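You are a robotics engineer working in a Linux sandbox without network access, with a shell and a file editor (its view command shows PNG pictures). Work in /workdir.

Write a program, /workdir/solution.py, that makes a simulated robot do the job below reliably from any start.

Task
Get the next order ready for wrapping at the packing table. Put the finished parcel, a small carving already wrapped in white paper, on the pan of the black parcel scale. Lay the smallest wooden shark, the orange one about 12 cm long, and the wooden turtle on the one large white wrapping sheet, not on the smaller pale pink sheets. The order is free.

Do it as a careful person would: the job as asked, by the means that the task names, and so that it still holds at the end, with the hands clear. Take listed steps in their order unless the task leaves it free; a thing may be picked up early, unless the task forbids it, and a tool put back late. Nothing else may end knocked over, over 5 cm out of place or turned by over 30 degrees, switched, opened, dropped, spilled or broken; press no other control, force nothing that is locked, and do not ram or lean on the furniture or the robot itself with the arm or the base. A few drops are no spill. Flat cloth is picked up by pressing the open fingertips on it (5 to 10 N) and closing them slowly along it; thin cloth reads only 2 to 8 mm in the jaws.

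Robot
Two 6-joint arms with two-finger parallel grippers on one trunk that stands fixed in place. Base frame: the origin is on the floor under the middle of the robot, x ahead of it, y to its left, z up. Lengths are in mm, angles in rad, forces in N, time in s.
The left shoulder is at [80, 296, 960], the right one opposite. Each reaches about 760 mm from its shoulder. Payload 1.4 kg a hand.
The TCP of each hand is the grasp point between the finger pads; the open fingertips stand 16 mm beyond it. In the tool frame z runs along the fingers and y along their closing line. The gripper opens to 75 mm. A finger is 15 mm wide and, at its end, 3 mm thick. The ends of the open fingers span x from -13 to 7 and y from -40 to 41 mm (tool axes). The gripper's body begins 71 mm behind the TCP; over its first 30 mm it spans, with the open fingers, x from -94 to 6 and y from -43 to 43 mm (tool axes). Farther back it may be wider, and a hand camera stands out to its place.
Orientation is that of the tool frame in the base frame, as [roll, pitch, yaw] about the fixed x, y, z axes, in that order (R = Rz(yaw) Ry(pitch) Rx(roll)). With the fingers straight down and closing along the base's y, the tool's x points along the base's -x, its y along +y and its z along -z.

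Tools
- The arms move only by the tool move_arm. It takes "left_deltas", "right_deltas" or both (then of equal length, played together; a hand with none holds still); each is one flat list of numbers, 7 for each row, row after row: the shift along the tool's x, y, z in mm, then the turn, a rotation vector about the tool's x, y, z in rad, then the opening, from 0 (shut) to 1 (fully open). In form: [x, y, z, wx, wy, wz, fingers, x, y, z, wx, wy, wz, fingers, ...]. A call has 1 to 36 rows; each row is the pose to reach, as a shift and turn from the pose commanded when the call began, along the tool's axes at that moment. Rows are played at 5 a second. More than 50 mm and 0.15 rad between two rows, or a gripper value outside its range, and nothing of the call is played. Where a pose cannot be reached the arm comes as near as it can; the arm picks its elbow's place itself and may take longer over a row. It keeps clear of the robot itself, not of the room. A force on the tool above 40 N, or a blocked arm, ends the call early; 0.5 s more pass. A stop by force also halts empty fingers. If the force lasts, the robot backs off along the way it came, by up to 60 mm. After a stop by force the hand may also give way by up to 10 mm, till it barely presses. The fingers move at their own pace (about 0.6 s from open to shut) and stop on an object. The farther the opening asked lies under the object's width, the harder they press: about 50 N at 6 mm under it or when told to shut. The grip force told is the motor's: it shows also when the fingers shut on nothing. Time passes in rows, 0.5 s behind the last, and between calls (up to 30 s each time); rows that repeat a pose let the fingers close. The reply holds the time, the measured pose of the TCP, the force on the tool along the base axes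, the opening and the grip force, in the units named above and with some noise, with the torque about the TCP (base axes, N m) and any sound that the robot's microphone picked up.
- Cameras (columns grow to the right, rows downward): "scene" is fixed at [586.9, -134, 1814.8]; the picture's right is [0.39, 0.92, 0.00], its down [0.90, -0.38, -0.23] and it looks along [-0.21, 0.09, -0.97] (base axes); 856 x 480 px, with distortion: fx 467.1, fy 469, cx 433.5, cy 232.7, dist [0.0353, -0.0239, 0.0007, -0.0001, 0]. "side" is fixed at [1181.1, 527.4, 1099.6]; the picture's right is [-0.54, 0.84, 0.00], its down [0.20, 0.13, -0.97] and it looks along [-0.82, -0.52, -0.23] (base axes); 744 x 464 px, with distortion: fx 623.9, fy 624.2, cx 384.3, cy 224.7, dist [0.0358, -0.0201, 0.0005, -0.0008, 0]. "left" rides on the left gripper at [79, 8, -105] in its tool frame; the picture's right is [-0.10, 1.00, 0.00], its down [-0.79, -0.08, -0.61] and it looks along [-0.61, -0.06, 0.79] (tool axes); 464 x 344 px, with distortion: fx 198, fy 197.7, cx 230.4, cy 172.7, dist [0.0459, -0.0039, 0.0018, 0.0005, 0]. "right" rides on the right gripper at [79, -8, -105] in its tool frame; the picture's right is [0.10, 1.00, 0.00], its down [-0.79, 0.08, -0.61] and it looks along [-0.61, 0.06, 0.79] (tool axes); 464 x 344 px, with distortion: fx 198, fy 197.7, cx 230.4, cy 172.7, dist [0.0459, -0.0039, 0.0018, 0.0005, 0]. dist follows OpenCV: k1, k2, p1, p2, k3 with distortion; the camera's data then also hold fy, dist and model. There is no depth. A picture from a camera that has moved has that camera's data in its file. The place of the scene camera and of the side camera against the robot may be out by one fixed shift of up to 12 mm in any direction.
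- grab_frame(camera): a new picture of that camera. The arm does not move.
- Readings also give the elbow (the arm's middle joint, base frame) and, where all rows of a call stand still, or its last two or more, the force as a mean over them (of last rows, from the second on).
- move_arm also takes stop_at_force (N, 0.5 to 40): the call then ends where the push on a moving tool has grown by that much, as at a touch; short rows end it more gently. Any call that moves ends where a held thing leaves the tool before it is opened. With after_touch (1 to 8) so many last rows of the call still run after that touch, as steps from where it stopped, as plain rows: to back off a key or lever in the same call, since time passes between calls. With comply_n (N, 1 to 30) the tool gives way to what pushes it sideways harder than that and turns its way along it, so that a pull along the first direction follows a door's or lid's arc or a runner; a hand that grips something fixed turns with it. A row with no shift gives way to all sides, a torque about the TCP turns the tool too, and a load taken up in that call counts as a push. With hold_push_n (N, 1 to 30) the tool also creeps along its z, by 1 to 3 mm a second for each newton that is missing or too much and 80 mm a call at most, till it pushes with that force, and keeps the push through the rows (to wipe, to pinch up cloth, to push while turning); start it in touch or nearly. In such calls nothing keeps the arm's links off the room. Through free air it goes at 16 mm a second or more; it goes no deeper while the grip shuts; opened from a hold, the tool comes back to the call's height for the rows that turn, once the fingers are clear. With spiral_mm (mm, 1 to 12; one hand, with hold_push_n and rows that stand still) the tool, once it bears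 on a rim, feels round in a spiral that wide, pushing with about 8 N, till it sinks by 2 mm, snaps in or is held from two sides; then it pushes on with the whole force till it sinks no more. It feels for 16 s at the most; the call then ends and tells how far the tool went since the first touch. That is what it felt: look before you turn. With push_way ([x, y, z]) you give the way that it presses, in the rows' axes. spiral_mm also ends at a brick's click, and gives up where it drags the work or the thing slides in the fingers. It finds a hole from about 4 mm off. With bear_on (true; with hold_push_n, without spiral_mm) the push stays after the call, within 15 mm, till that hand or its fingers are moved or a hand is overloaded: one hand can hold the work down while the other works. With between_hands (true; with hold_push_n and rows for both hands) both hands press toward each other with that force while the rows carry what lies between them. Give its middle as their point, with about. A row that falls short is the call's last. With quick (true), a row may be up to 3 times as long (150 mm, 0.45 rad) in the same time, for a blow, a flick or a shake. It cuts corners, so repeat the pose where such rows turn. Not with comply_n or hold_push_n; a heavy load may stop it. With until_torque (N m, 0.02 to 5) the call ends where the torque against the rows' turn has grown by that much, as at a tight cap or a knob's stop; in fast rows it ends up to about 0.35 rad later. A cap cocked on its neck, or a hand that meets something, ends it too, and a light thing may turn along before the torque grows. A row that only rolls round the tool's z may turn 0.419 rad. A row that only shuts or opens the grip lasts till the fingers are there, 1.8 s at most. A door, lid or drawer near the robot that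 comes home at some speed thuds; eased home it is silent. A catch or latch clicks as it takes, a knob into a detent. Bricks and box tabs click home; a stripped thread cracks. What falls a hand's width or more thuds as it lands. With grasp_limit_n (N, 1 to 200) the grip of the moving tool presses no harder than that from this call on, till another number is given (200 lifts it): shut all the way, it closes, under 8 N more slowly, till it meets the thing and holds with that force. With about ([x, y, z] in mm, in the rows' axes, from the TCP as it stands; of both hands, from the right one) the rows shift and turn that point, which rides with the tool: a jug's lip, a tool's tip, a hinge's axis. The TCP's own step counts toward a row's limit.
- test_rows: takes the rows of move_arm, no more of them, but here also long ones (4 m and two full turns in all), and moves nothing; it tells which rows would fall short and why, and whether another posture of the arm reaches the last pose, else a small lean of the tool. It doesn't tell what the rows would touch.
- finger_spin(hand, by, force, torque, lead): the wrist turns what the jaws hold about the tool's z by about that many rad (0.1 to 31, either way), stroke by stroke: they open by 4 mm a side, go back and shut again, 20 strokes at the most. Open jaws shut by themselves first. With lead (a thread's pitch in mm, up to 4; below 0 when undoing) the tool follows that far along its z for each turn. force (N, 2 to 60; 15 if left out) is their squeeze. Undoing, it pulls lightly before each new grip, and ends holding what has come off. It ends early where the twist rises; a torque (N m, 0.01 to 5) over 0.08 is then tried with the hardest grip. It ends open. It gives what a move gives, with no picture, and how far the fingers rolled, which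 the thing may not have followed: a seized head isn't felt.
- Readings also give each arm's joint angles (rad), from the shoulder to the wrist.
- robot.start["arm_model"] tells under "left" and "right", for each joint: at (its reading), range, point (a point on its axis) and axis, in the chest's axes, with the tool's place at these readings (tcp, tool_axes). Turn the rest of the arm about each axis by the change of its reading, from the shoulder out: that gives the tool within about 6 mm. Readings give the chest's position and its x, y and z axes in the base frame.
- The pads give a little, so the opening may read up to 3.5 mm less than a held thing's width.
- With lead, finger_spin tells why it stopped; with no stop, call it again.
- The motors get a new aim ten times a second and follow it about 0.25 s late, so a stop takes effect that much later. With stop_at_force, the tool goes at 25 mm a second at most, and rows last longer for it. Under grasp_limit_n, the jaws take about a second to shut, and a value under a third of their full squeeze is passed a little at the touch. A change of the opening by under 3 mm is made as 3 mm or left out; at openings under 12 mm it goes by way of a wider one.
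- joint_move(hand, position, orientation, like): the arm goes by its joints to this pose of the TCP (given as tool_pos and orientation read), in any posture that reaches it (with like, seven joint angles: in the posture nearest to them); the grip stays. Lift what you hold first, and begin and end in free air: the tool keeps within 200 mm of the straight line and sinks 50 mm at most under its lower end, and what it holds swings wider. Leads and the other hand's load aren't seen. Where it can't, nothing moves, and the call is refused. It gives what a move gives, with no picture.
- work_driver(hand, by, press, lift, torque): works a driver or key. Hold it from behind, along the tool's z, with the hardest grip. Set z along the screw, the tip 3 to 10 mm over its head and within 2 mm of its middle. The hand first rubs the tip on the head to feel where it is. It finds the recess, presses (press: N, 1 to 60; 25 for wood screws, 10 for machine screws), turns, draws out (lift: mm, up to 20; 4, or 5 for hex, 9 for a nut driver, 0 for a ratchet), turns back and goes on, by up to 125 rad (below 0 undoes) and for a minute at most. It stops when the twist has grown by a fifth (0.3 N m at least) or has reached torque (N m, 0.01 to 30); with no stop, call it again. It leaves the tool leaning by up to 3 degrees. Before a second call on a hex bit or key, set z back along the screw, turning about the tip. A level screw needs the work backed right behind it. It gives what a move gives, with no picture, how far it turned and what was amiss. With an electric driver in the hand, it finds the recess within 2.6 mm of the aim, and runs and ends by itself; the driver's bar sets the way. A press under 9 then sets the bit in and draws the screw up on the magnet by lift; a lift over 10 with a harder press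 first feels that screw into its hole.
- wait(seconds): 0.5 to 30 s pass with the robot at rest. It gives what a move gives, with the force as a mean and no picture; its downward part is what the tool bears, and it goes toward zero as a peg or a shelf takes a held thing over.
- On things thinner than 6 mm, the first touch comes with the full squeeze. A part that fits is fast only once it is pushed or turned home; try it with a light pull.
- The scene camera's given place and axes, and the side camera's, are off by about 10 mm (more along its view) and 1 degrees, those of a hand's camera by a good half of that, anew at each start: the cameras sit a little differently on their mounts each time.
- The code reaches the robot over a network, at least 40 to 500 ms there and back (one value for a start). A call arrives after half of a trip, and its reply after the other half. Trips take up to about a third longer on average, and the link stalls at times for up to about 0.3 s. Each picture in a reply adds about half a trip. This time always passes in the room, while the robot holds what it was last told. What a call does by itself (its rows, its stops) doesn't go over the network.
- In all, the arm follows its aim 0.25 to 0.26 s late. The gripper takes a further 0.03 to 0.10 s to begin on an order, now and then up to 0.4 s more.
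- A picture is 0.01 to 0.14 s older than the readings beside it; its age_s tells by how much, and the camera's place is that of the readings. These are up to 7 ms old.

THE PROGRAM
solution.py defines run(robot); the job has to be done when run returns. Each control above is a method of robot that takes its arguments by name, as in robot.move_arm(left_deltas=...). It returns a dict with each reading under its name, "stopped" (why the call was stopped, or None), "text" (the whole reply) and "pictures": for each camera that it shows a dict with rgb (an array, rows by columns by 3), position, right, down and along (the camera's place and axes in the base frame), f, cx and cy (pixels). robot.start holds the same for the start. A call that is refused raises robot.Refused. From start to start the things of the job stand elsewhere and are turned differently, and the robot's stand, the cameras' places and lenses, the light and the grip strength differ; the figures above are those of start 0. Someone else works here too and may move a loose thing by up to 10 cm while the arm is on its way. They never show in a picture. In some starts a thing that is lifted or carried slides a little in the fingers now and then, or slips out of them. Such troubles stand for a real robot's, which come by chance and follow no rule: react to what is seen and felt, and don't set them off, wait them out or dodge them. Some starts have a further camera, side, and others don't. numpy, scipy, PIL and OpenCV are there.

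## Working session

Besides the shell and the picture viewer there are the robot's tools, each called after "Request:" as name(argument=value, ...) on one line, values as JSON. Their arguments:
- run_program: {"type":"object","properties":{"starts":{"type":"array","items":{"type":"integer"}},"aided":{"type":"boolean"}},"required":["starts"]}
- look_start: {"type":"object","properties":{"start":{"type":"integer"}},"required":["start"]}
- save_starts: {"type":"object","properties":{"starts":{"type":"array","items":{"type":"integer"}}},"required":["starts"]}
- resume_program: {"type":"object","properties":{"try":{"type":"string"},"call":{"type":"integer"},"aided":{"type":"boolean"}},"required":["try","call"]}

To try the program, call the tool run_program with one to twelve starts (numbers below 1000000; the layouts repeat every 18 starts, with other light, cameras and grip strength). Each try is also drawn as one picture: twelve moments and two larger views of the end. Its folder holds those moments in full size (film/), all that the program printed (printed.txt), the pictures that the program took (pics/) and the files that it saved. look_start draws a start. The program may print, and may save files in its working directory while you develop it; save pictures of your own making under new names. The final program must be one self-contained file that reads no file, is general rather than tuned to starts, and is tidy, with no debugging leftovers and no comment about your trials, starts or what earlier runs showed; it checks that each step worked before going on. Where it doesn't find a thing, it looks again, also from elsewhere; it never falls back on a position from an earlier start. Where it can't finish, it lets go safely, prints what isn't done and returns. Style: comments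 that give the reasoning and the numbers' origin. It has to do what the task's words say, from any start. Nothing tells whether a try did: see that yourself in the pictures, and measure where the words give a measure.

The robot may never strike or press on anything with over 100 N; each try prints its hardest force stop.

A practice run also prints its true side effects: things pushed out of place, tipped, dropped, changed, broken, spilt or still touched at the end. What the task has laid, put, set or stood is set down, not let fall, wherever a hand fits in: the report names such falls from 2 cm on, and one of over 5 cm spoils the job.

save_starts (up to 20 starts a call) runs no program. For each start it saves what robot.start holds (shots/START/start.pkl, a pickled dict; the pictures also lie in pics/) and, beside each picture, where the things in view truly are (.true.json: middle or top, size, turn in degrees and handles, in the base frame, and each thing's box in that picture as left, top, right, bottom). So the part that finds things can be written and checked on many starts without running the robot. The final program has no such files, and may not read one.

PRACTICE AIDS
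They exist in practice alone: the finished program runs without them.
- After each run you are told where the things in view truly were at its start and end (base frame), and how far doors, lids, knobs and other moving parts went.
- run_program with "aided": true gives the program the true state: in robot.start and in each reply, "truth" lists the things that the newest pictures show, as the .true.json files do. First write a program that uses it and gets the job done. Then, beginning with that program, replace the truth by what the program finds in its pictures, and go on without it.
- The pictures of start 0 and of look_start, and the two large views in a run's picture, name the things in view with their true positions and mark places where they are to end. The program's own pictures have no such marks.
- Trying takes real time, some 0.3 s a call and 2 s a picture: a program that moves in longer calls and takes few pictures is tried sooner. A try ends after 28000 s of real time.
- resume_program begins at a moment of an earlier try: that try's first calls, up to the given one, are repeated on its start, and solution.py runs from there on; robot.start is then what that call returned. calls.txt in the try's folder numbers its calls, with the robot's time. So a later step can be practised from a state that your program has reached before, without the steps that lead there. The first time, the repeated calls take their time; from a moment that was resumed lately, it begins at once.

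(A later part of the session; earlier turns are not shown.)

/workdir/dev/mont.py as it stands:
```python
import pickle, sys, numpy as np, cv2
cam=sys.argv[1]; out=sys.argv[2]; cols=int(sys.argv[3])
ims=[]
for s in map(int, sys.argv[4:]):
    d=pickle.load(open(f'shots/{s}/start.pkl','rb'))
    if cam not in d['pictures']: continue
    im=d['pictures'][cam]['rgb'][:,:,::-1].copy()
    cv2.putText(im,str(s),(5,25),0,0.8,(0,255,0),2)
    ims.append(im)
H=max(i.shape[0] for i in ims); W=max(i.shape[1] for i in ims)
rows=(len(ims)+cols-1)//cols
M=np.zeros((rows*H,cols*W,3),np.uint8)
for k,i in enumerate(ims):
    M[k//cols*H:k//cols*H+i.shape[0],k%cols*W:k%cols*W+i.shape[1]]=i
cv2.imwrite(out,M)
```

View /workdir/dev/m0.png

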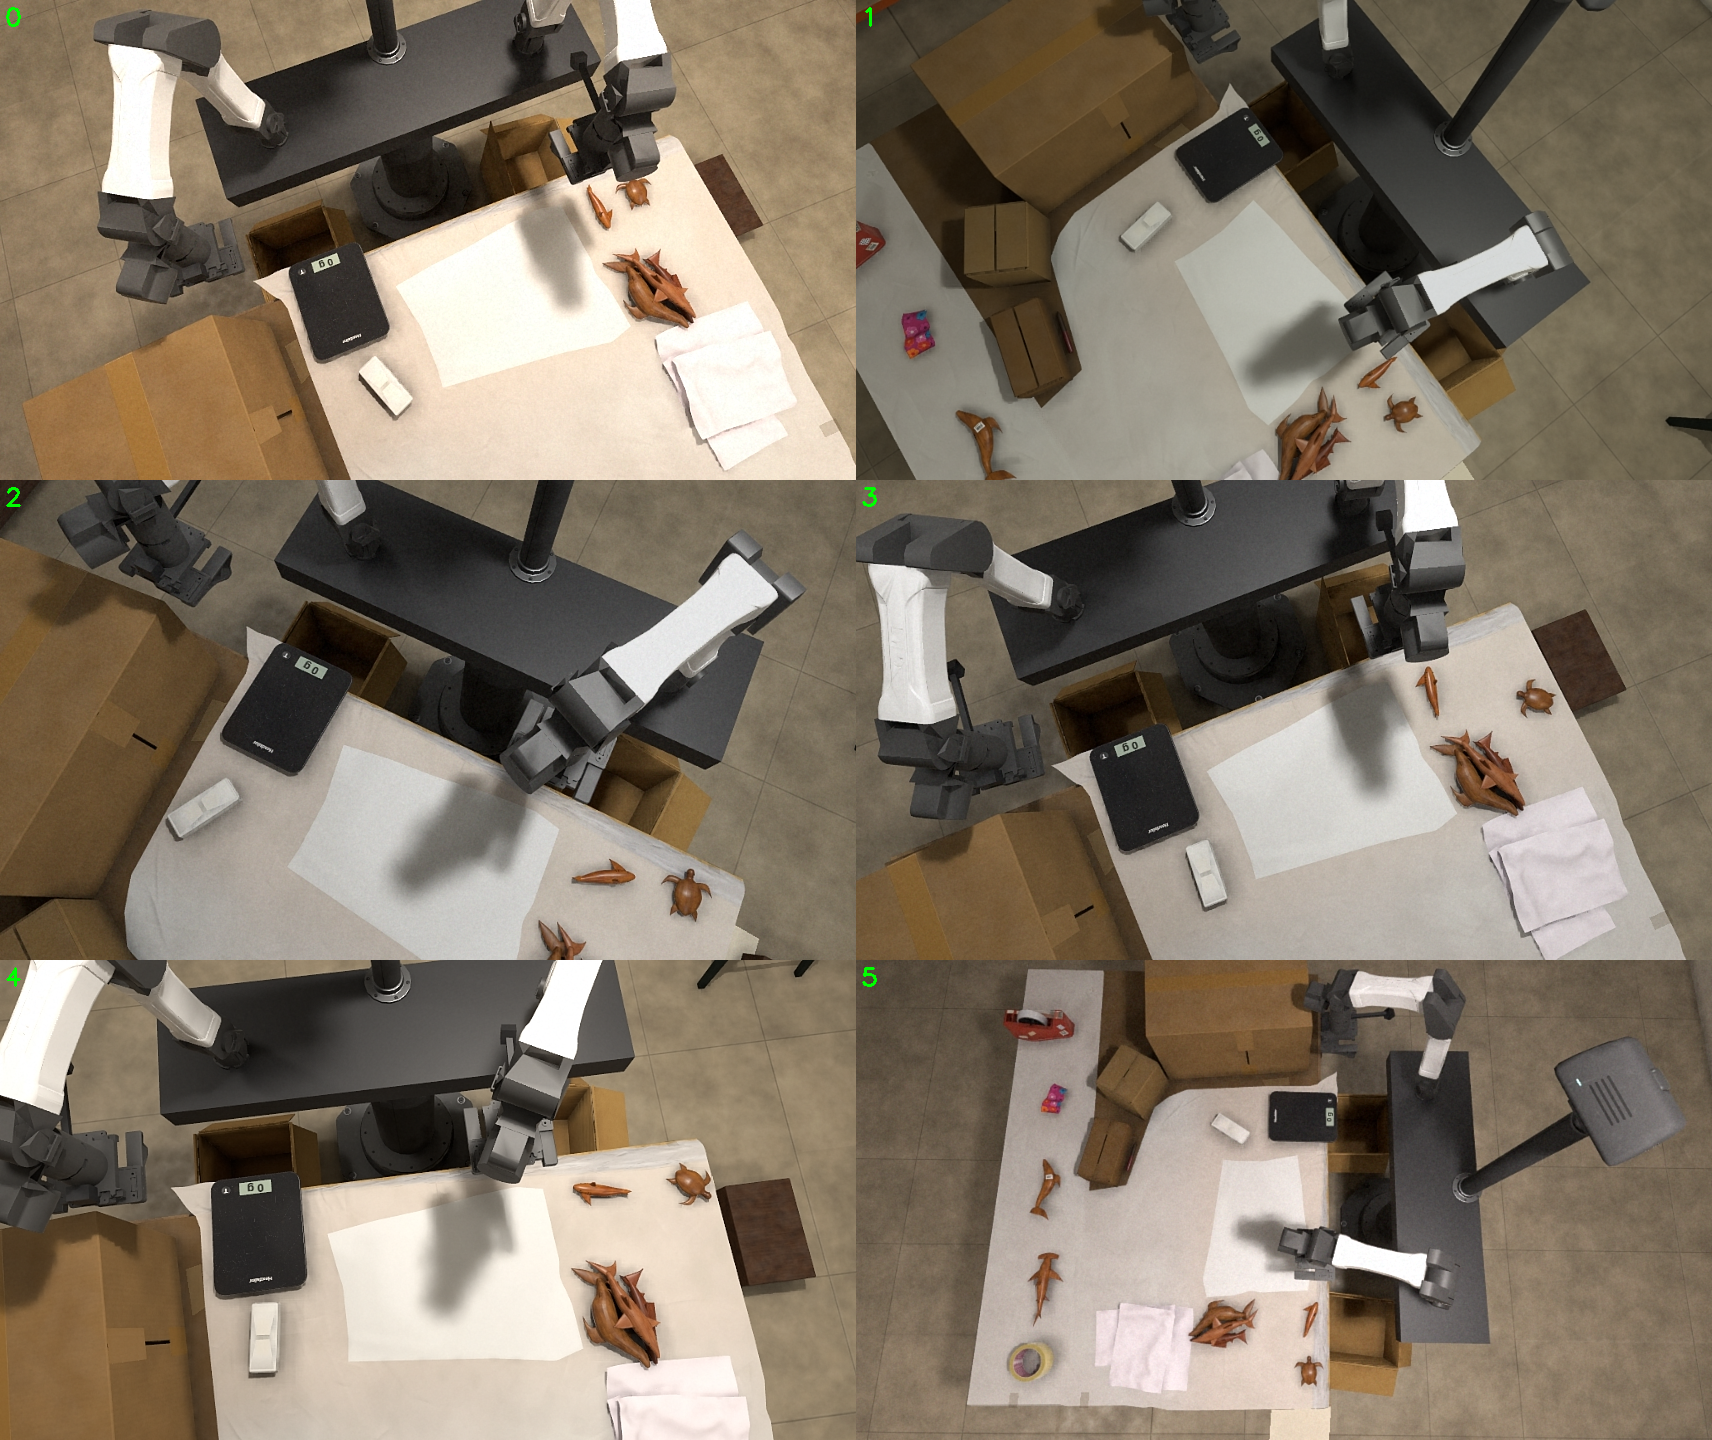

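View /workdir/dev/m1.png

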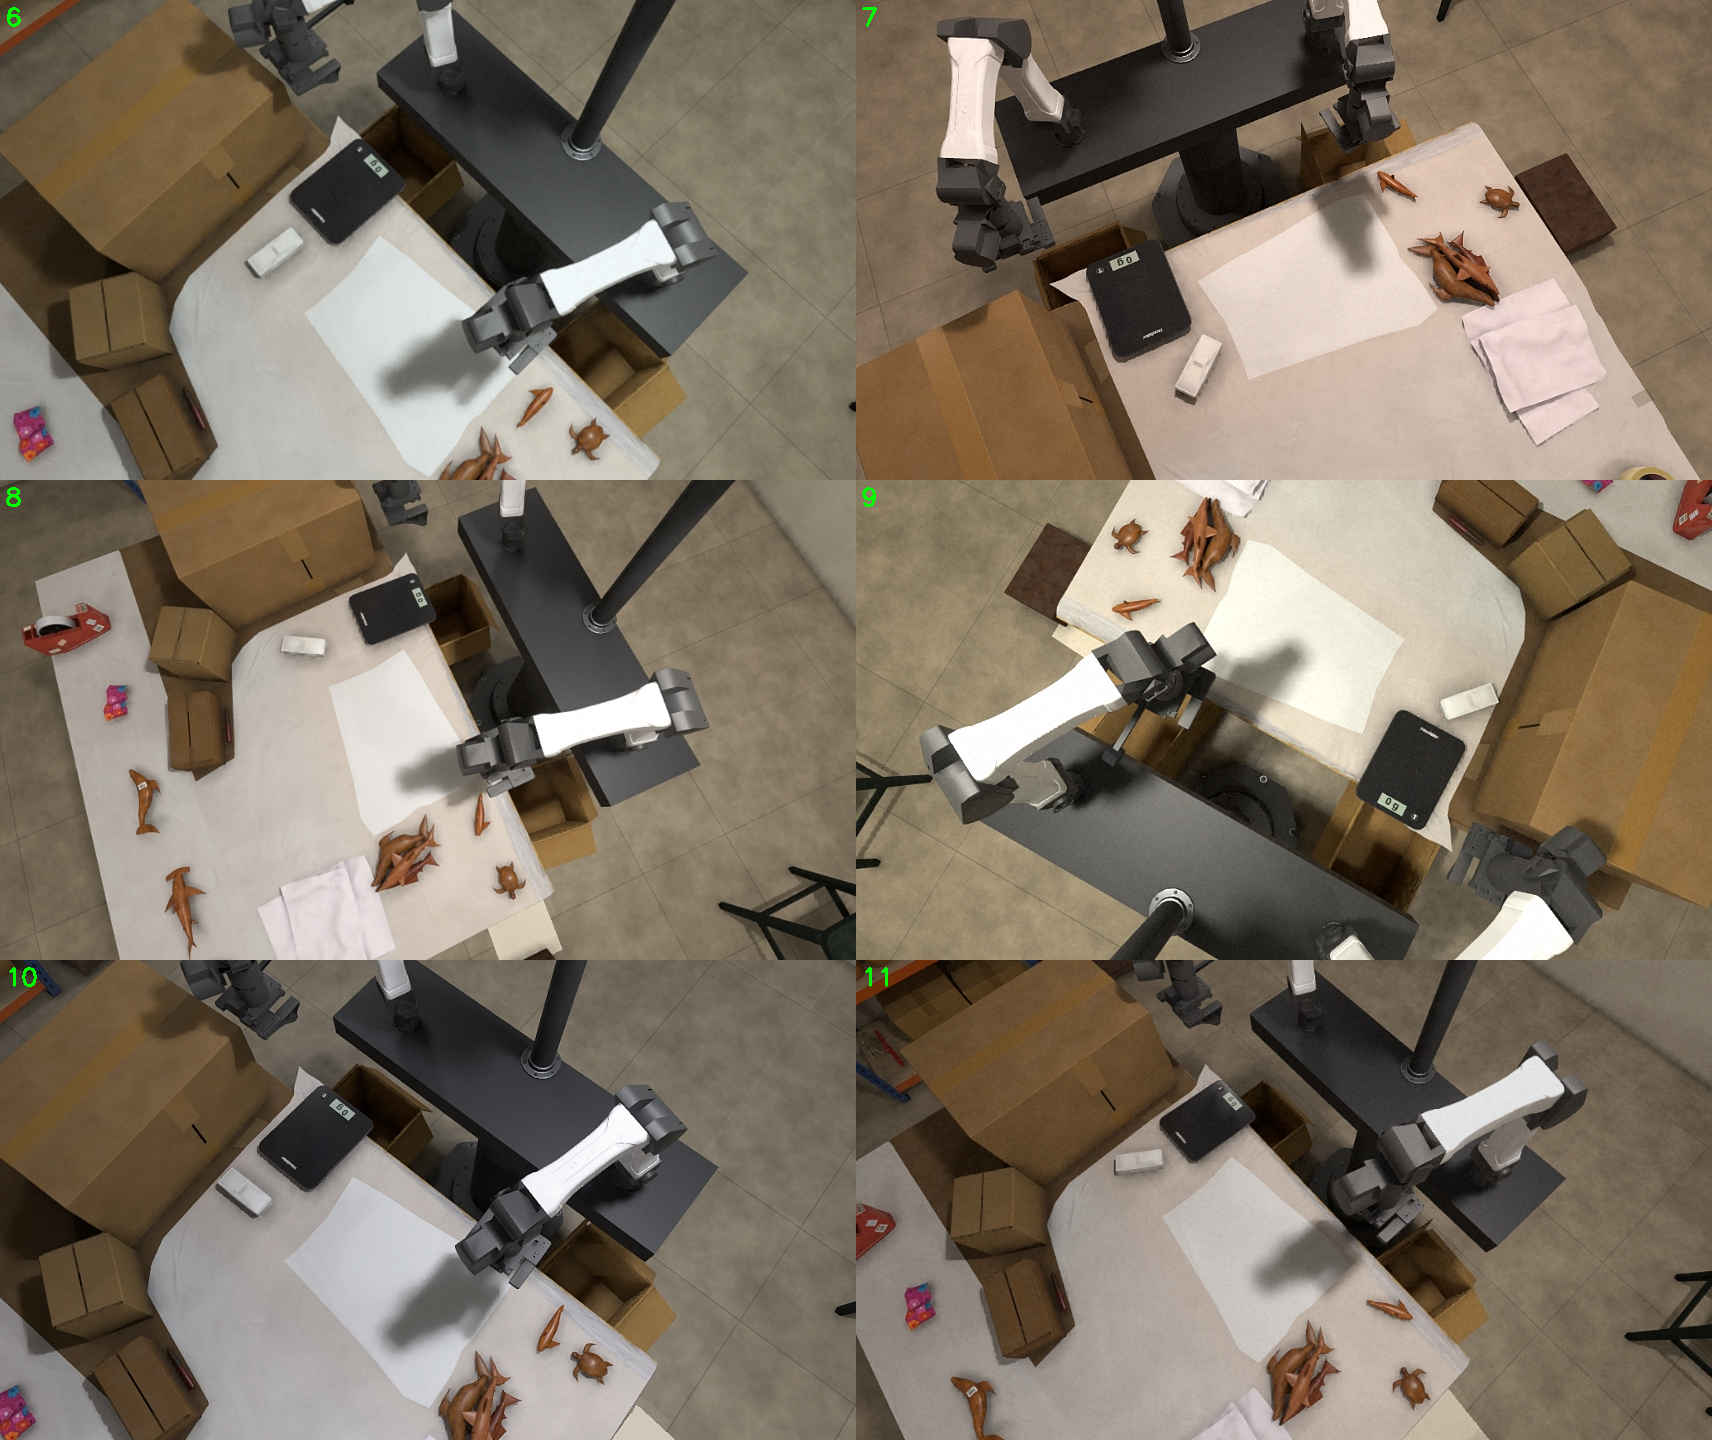

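View /workdir/dev/m2.png

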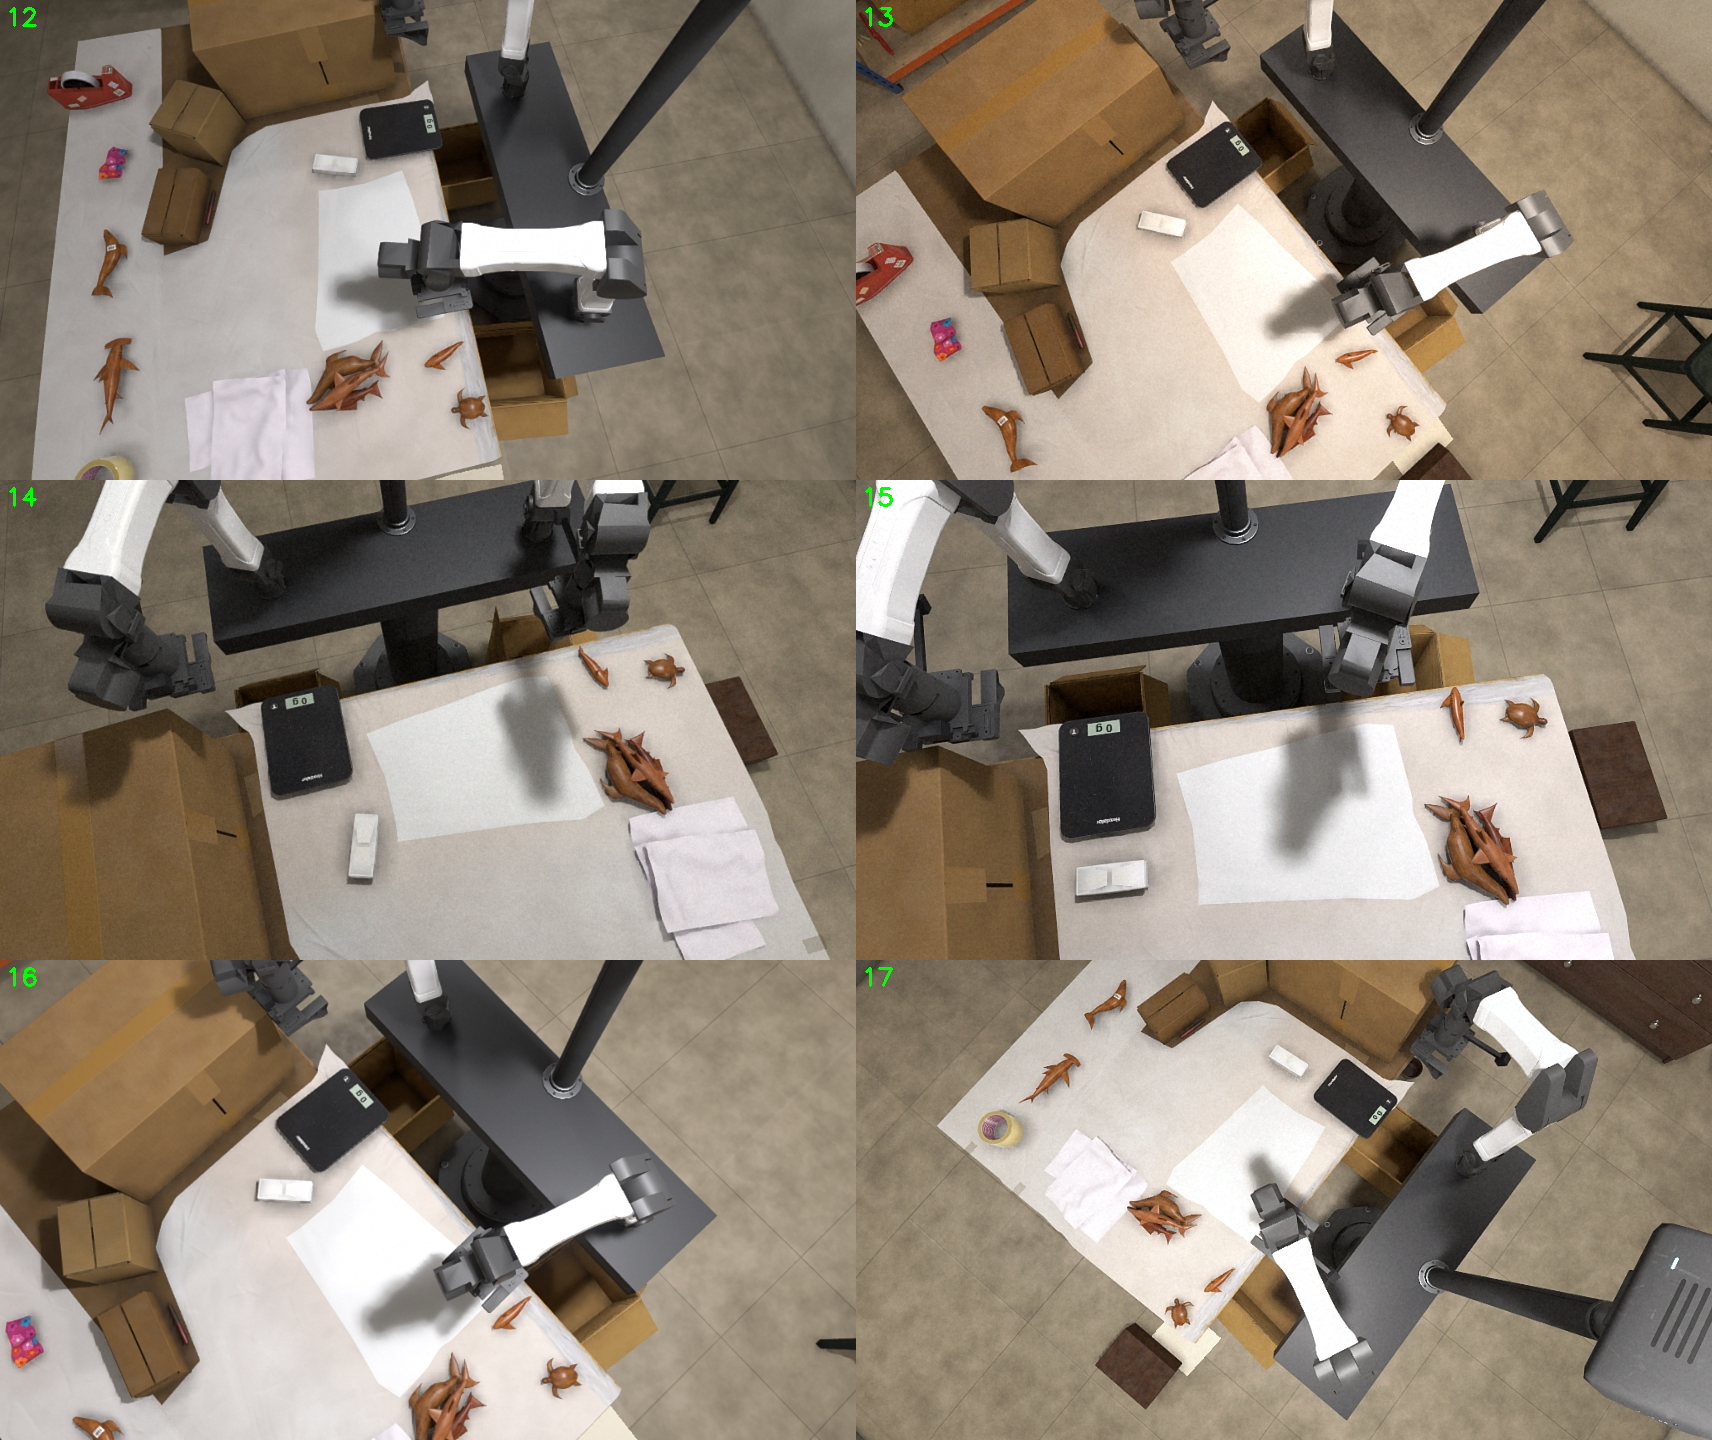

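```bash
cd /workdir; cat > dev/kin_test.py <<'E'
import pickle, numpy as np
from scipy.spatial.transform import Rotation as Rot
np.set_printoptions(precision=3, suppress=True)
for s in (0,1,5,9):
  d=pickle.load(open(f'shots/{s}/start.pkl','rb'))
  for side in ('left','right'):
    m=d['arm_model'][side]
    P=np.array(m['point']);A=np.array(m['axis']);at=np.array(m['at'])
    # go to zero config
    def fk(q):
        R=np.eye(3);t=np.zeros(3);pts=[];axs=[]
        for i in range(7):
            pts.append(R@P[i]+t);axs.append(R@A[i])
            if i==2: continue
            Ri=Rot.from_rotvec(A[i]/np.linalg.norm(A[i])*(q[i]-at[i])).as_matrix()
            t=R@(P[i]-Ri@P[i])+t;R=R@Ri
        return np.array(pts),np.array(axs),R@np.array(m['tcp'])+t,R@np.array(m['tool_axes']).T
    pts,axs,tcp,Rt=fk([0,0,0,np.pi/2,0,np.pi/2,0])
    if s in (0,): print(s,side);print(pts);print(axs);print(tcp);print(Rt)
    pts,axs,tcp,Rt=fk(d[side+'_joint angles'])
    print(tcp+d['chest position'],d[side+'_tool_pos'], Rot.from_matrix(Rt).as_euler('xyz'), d[side+'_orientation'])
    p=d['pictures'][side];R=Rot.from_euler('xyz',d[side+'_orientation']).as_matrix()
    print('  cam in tool',R.T@(p['position']-d[side+'_tool_pos']),R.T@p['along'],R.T@p['right'],p['f'],p['cx'],p['cy'],p['rgb'].shape)
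E
python3 dev/kin_test.py; python3 dev/mont.py left dev/m0.png 4 0 1 2 5 8 9 12 13; python3 - <<'E'
import cv2,pickle
d=pickle.load(open('/workdir/shots/0/start.pkl','rb'))
im=d['pictures']['side']['rgb'][:,:,::-1]
a=cv2.resize(im[0:200,130:330],None,fx=3,fy=3,interpolation=cv2.INTER_CUBIC)
b=cv2.resize(im[0:200,450:650],None,fx=3,fy=3,interpolation=cv2.INTER_CUBIC)
c=cv2.resize(im[264:464,520:720],None,fx=3,fy=3,interpolation=cv2.INTER_CUBIC)
cv2.imwrite('/workdir/dev/a.png',cv2.hconcat([a,b,c]))
E
```

```text
0 left
[[ 60.    300.    -40.9  ]
 [ 79.965 300.017  -0.   ]
 [ 79.965 300.017  -0.   ]
 [ 79.966 299.97  263.998]
 [324.985 299.989 324.043]
 [398.974 299.964 363.511]
 [434.286 299.999 324.052]]
[[ 0.  0. -1.]
 [ 0.  1.  0.]
 [ 0.  0.  0.]
 [ 0.  1.  0.]
 [ 0.  1.  0.]
 [-0.  0.  1.]
 [-1. -0. -0.]]
[565.334 300.014 280.088]
[[ 0. -0.  1.]
 [-0.  1.  0.]
 [-1. -0.  0.]]
[347.174 236.681 979.139] [346.8, 236.7, 978.9] [ 3.135  0.006 -3.14 ] [3.134, 0.004, 3.142]
  cam in tool [  78.879    7.626 -104.561] [-0.609 -0.06   0.791] [-0.097  0.995  0.001] 198.0 230.4 172.7 (344, 464, 3)
0 right
[[  60.    -300.     -40.9  ]
 [  80.008 -299.972    0.   ]
 [  80.008 -299.972    0.   ]
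 [  79.991 -299.975  263.982]
 [ 325.039 -299.971  323.963]
 [ 399.005 -300.034  363.423]
 [ 434.341 -300.049  323.942]]
[[ 0.  0.  1.]
 [ 0.  1.  0.]
 [ 0.  0.  0.]
 [ 0.  1.  0.]
 [ 0.  1. -0.]
 [-0.  0. -1.]
 [ 1. -0. -0.]]
[ 565.282 -300.071  279.949]
[[-0.  0.  1.]
 [-0.  1. -0.]
 [-1. -0. -0.]]
[ 278.131 -447.628  946.378] [278.0, -447.4, 946.5] [-3.133 -0.006  3.133] [-3.133, -0.005, 3.133]
  cam in tool [  79.569   -7.982 -105.039] [-0.609  0.061  0.791] [ 0.098  0.995 -0.001] 198.0 230.4 172.7 (344, 464, 3)
[ 327.742  220.576 1002.104] [327.7, 220.3, 1001.9] [-3.128  0.011 -3.142] [-3.129, 0.011, 3.14]
  cam in tool [  78.868    7.255 -104.674] [-0.608 -0.059  0.792] [-0.096  0.995  0.001] 198.0 230.4 172.7 (344, 464, 3)
[ 278.845 -441.877 1016.948] [278.9, -441.9, 1016.7] [-3.131 -0.     3.141] [-3.131, -0.002, 3.14]
  cam in tool [  79.999   -7.535 -104.566] [-0.609  0.06   0.791] [ 0.098  0.995 -0.   ] 198.0 230.4 172.7 (344, 464, 3)
[364.777 214.15  947.702] [364.6, 214.0, 948.0] [ 3.134  0.001 -3.14 ] [3.135, 0.004, -3.14]
  cam in tool [  79.372    7.815 -104.369] [-0.608 -0.06   0.792] [-0.099  0.995  0.   ] 198.0 230.4 172.7 (344, 464, 3)
[ 292.365 -414.867  944.686] [292.0, -414.9, 944.6] [ 3.132 -0.01  -3.142] [3.133, -0.011, -3.142]
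  cam in tool [  78.351   -7.433 -104.612] [-0.61  0.06  0.79] [ 0.097  0.995 -0.   ] 198.0 230.4 172.7 (344, 464, 3)
[285.702 169.275 995.049] [286.2, 169.4, 994.8] [-3.132 -0.     3.137] [-3.133, 0.0, 3.136]
  cam in tool [  78.848    7.462 -104.468] [-0.61  -0.059  0.791] [-0.097  0.995 -0.001] 198.0 230.4 172.7 (344, 464, 3)
[ 281.307 -435.96   990.94 ] [281.3, -436.0, 990.8] [-3.13   0.001  3.139] [-3.131, 0.0, 3.14]
  cam in tool [  80.09    -7.636 -104.625] [-0.61  0.06  0.79] [ 0.098  0.995 -0.001] 198.0 230.4 172.7 (344, 464, 3)
```

View /workdir/dev/a.png

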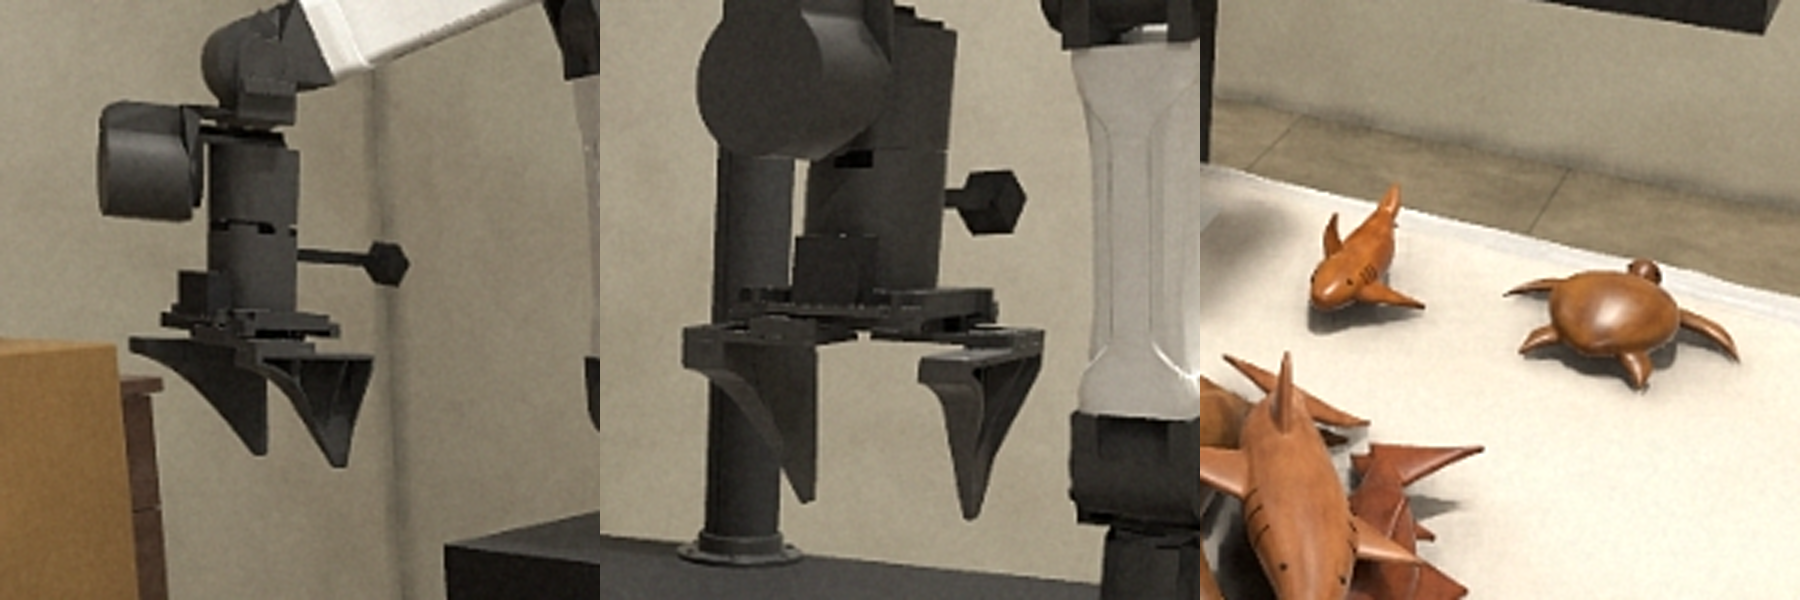

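View /workdir/dev/m0.png

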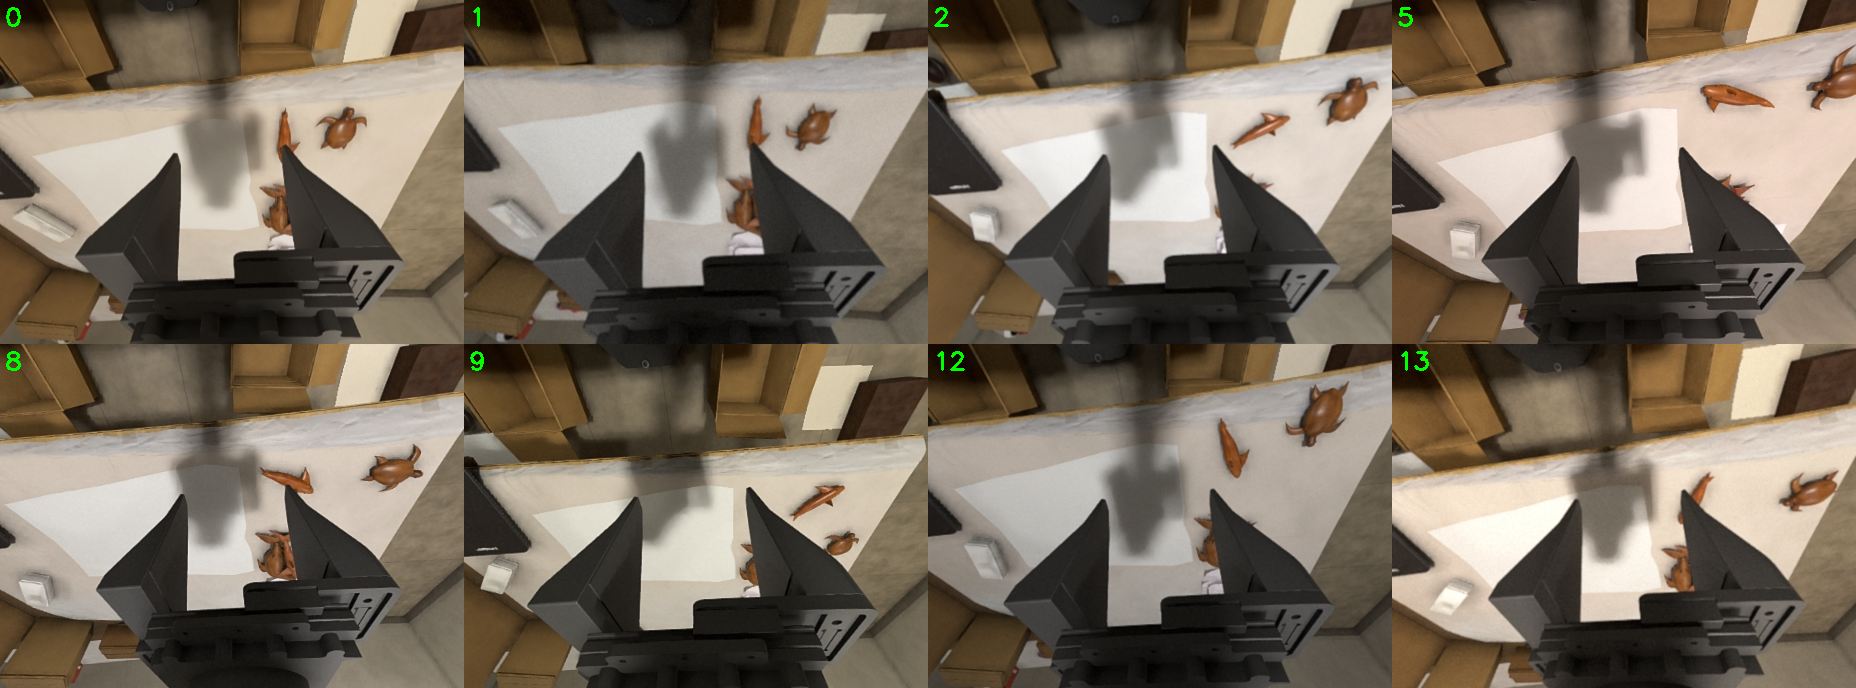

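```bash
cd /workdir; cat > dev/x_base.py <<'E'
import pickle, time
import numpy as np, cv2
from scipy.spatial.transform import Rotation as Rot
np.set_printoptions(precision=2, suppress=True, linewidth=170)

def rv(v): return Rot.from_rotvec(v).as_matrix()
def lg(R): return Rot.from_matrix(R).as_rotvec()
DOWN=np.diag([-1.,1,-1])
def orient(yaw, lean=0., roll=0.):
    return rv([0,0,yaw])@rv([0,-lean,0])@rv([roll,0,0])@DOWN

def ik(side,p,R):
    base=np.array([60.,300. if side=='left' else -300.,960.])
    W=p-R@np.array([44.,0,166.3])-base
    az=np.arctan2(W[1],W[0])
    Rl=rv([0,0,-az])@R
    z=Rl[:,2]
    pitch=np.arctan2(-z[2],z[0])
    q5=np.arcsin(z[1])
    r=np.hypot(W[0],W[1])-20-74*np.cos(pitch); h=W[2]+74*np.sin(pitch)
    d=np.hypot(r,h)
    Rw=(rv([0,pitch,0])@rv([0,0,q5])@np.array([[0,0,1.],[0,1,0],[-1,0,0]])).T@Rl
    q6=np.arctan2(Rw[1,0],Rw[0,0])
    c=np.clip((d*d-264**2-252.3**2)/(2*264*252.3),-1,1); bend=np.arccos(c)
    up=np.arctan2(h,r)+np.arctan2(252.3*np.sin(bend),264+252.3*np.cos(bend))
    q4=pitch+(up-bend)-0.2403
    return np.array([az,np.pi/2-up,bend+0.2403,q4,q5,q6]),d

class Log:
    def __init__(s,robot):
        s.r=robot; s.start=robot.start; s.Refused=robot.Refused; s.L=[('start',{},robot.start)]
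    def __getattr__(s,n):
        f=getattr(s.r,n)
        def g(*a,**k):
            r=f(*a,**k); s.L.append((n,k,r)); return r
        return g
    def save(s,name='log.pkl'):
        pickle.dump(s.L,open(name,'wb'))

class Arm:
    def __init__(s,robot,side):
        s.robot=robot;s.side=side;s.read(robot.start);s.cp=s.p.copy();s.cR=s.R.copy();s.grip=1.
    def read(s,r):
        s.last=r;s.p=np.array(r[s.side+'_tool_pos']);s.R=Rot.from_euler('xyz',r[s.side+'_orientation']).as_matrix()
        s.f=np.array(r[s.side+'_wrist_force']);s.w=r[s.side+'_grip_width']
    def go(s,p=None,R=None,grip=None,step=30,hold=1,tag='',**kw):
        p=s.cp if p is None else np.array(p,float);R=s.cR if R is None else R
        if grip is not None:s.grip=grip
        dp=s.cR.T@(p-s.cp);w=lg(s.cR.T@R)
        n=int(max(1,np.ceil(np.linalg.norm(dp)/step),np.ceil(np.linalg.norm(w)/0.12)))
        rows=[[*(dp*k/n),*(w*k/n),s.grip] for k in list(range(1,n+1))+[n]*hold]
        t=time.time()
        r=s.robot.move_arm(**{s.side+'_deltas':[float(x) for row in rows for x in row]},**kw)
        s.cp=p.copy();s.cR=R.copy();s.read(r)
        print(tag,s.side,'t',r['clock'],'cmd',p,'err',s.p-p,'rot',np.degrees(lg(s.R@R.T)),'F',s.f,'w',s.w,r['stopped'],list(r.get('pictures',{})),round(time.time()-t,1))
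        return r
def truth(r,name):
    T=r['truth']
    T=T['things'] if isinstance(T,dict) else T
    for t in T:
        if t['name']==name:return t
E
cat > dev/x1.py <<'E'
def run(robot):
    robot=Log(robot)
    print(type(robot.start['truth']), str(robot.start['truth'])[:300])
    L=Arm(robot,'left');Rr=Arm(robot,'right')
    print(ik('left',L.p,L.R),robot.start['left_joint angles'])
    print(ik('right',Rr.p,Rr.R),robot.start['right_joint angles'])
    tu=truth(robot.start,'wooden turtle carving');sh=truth(robot.start,'wooden orange shark carving');pa=truth(robot.start,'carving wrapped in paper')
    try:
        for t in (tu,sh):
            c=np.array(t['centre'])
            r=L.go([c[0],c[1],900],orient(0))
            if t is tu: print(r['text'])
            for yaw in (0,-1.2,1.2):
                L.go([c[0],c[1],860],orient(yaw))
                r=robot.grab_frame(camera='left')
                print(list(r))
                L.go([c[0],c[1],825],orient(yaw))
                robot.grab_frame(camera='left')
                L.go([c[0],c[1],860],orient(yaw))
        L.go([350,400,950],orient(0))
        c=np.array(pa['centre']);yaw=np.radians(pa['yaw'])
        Rr.go([300,-250,930],orient(0))
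        Rr.go([447,-280,900],orient(0))
        robot.grab_frame(camera='right')
        for z in (900,860,825):
            print(ik('right',np.array([c[0],c[1],z]),orient(yaw*0.5,0.55)))
            Rr.go([c[0]-20,c[1],z],orient(yaw*0.5,0.55))
            robot.grab_frame(camera='right')
        robot.grab_frame(camera='scene')
        robot.grab_frame(camera='side')
    finally:
        robot.save()
E
cat dev/x_base.py dev/x1.py > solution.py
```

```text
(no output)
```

Request:
run_program(starts=[0], aided=true)

```text
start 0: the program ran to its end; ended at 50 s after 44 calls; force stops 0; side effects: none; picture: runs/002_start0/film.png
truly, at the start (base frame, mm): carving wrapped in paper middle [634.0, -265.0, 766.0], turned 22.0 degrees; parcel scale pan top [447.0, -300.0, 767.0], turned -90.0 degrees; wooden orange shark carving middle [451.0, 328.0, 768.0], turned 2.0 degrees; white wrapping sheet middle [565.0, 49.0, 750.0], its own corners [[414.0, 248.0, 750.0], [448.0, -174.0, 750.0], [685.0, -157.0, 750.0], [717.0, 270.0, 751.0]], 100% lying open; wooden turtle carving middle [448.0, 418.0, 762.0], turned 173.0 degrees; parcel scale tare button middle [343.0, -355.0, 764.0], slid to -0.0 (shut 0.0, open 2.0); parcel scale middle [430.0, -300.0, 757.0], turned -90.0 degrees; wooden pale shark carving middle [652.0, 352.0, 781.0], turned 18.0 degrees; wooden humpback whale carving middle [666.0, 329.0, 769.0], turned 19.0 degrees; large sealed carton middle [656.0, -597.0, 885.0], turned -86.0 degrees; wooden dark shark carving middle [675.0, 387.0, 764.0], turned 7.0 degrees
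truly, at the end (base frame, mm): carving wrapped in paper middle [634.0, -265.0, 766.0], turned 22.0 degrees; parcel scale pan top [447.0, -300.0, 767.0], turned -90.0 degrees; wooden orange shark carving middle [451.0, 328.0, 768.0], turned 2.0 degrees; white wrapping sheet middle [565.0, 49.0, 750.0], its own corners [[414.0, 248.0, 750.0], [448.0, -174.0, 750.0], [685.0, -157.0, 750.0], [717.0, 270.0, 751.0]], 100% lying open; wooden turtle carving middle [448.0, 418.0, 762.0], turned 173.0 degrees; parcel scale middle [430.0, -300.0, 757.0], turned -90.0 degrees; parcel scale tare button middle [343.0, -355.0, 764.0], slid to -0.0 (shut 0.0, open 2.0); large sealed carton middle [656.0, -597.0, 885.0], turned -86.0 degrees; tall table carton front long flap middle [931.0, -361.0, 899.0], turned to -0.0 degrees (shut 0.0, open 110.0); wooden pale shark carving middle [652.0, 352.0, 781.0], turned 18.0 degrees; tall table carton middle [959.0, -376.0, 821.0], turned -119.0 degrees; wooden dark shark carving middle [675.0, 387.0, 764.0], turned 7.0 degrees; wooden humpback whale carving middle [666.0, 329.0, 769.0], turned 19.0 degrees; dark red pen middle [973.0, -163.0, 757.0], turned -102.0 degrees; flat table carton second short flap middle [1025.0, -235.0, 818.0], turned to -0.0 degrees (shut 0.0, open 110.0); flat table carton front long flap middle [1015.0, -160.0, 823.0], turned to -0.0 degrees (shut 0.0, open 110.0)
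truly, parts that move: parcel scale tare button slides from 0 (shut) to 2 (open) mm: -0 at the start, -0 to -0 on the way, -0 at the end; flat table carton front long flap turns from 0 (shut) to 110 (open) degrees: -0 at the start, -0 to -0 on the way, -0 at the end; tall table carton front long flap turns from 0 (shut) to 110 (open) degrees: -0 at the start, -0 to -0 on the way, -0 at the end; tall table carton second short flap turns from 0 (shut) to 110 (open) degrees: -0 at the start, -0 to -0 on the way, -0 at the end; tall table carton back long flap turns from 0 (shut) to 110 (open) degrees: -0 at the start, -0 to -0 on the way, -0 at the end; flat table carton second short flap turns from 0 (shut) to 110 (open) degrees: -0 at the start, -0 to -0 on the way, -0 at the end

 left t 17.7 cmd [448. 418. 825.] err [3.9 0.7 7.2] rot [ 0.4  -0.87 -0.14] F [ 0.9 -1.5  1.6] w 75.0 None [] 1.3
 left t 19.0 cmd [448. 418. 860.] err [-3.3 -2.  -8.6] rot [-0.43  1.25 -0.15] F [ 0.   0.4 -1.7] w 75.0 None [] 0.9
 left t 21.8 cmd [451. 328. 900.] err [-1.9  0.6 -7.8] rot [-0.21  1.32  0.61] F [ 0.5  0.3 -1.8] w 75.0 None [] 2.3
 left t 23.0 cmd [451. 328. 860.] err [2.4 0.9 5.3] rot [-0.09 -0.63  0.49] F [0.4 0.  1.1] w 75.0 None [] 1.2
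['stopped', 'text', 'taken', 'truth', 'pictures']
 left t 24.2 cmd [451. 328. 825.] err [2.9 0.8 5.6] rot [-0.09 -0.63  0.49] F [-0.6  1.1  1.4] w 75.0 None [] 1.1
 left t 25.5 cmd [451. 328. 860.] err [-3.7  0.6 -9.5] rot [-0.21  1.2   0.38] F [ 0.8 -0.4 -2.2] w 75.0 None [] 1.0
 left t 28.3 cmd [451. 328. 860.] err [-1.   1.2 -4.7] rot [-0.12  0.61  0.65] F [ 0.2  0.4 -0.5] w 75.0 None [] 2.1
['stopped', 'text', 'taken', 'truth', 'pictures']
 left t 29.6 cmd [451. 328. 825.] err [2.7 0.9 5.4] rot [-0.11 -0.82  0.54] F [0.3 0.1 1.7] w 75.0 None [] 0.9
 left t 30.9 cmd [451. 328. 860.] err [-4.   1.2 -6.6] rot [-0.06  0.94  0.54] F [-0.8  1.4 -1.8] w 75.0 None [] 1.5
 left t 35.6 cmd [451. 328. 860.] err [-0.9 -2.3 -4.5] rot [-0.19  0.91 -0.49] F [ 1.4 -0.1 -0.8] w 75.0 None [] 4.0
['stopped', 'text', 'taken', 'truth', 'pictures']
 left t 36.9 cmd [451. 328. 825.] err [ 2.7 -1.2  5.9] rot [ 0.2  -0.91 -0.37] F [-0.7 -0.2  1.9] w 75.0 None [] 0.9
 left t 38.2 cmd [451. 328. 860.] err [-3.6 -1.4 -7.5] rot [-0.15  1.02 -0.26] F [ 0.6 -0.2 -2.3] w 75.0 None [] 1.4
 left t 41.0 cmd [350. 400. 950.] err [ 3.4 -1.  -2.3] rot [0.09 0.23 0.21] F [ 3.5 -0.1  0.8] w 75.0 None [] 3.1
 right t 43.2 cmd [ 300. -250.  930.] err [-3.9 -0.2  0. ] rot [-0.04  0.57  0.61] F [-3.1 -0.8  0.1] w 75.0 None [] 3.3
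 right t 45.1 cmd [ 447. -280.  900.] err [-2.6  1.8  2.7] rot [-0.03 -0.11 -0.21] F [-4.7 -0.2 -0.9] w 75.0 None [] 2.4
(array([ 0.05,  0.96,  0.79,  0.85,  0.07, -0.12]), np.float64(496.99730154209044))
 right t 47.2 cmd [ 614. -265.  900.] err [-3.3  0.3  4.4] rot [ 0.08  0.01 -0.43] F [-6.5 -0.2  0. ] w 75.0 None [] 2.2
(array([ 0.05,  0.96,  0.94,  0.69,  0.07, -0.12]), np.float64(484.9364860587247))
 right t 48.5 cmd [ 614. -265.  860.] err [0.  0.9 7.6] rot [ 0.14 -0.56 -0.35] F [ 0.4 -0.1  1.4] w 75.0 None [] 1.3
(array([ 0.05,  0.99,  1.03,  0.58,  0.07, -0.12]), np.float64(476.8918520592377))
 right t 49.8 cmd [ 614. -265.  825.] err [1.1 1.1 7.9] rot [ 0.14 -0.56 -0.35] F [-1.6  0.   1.8] w 75.0 None [] 1.1
```

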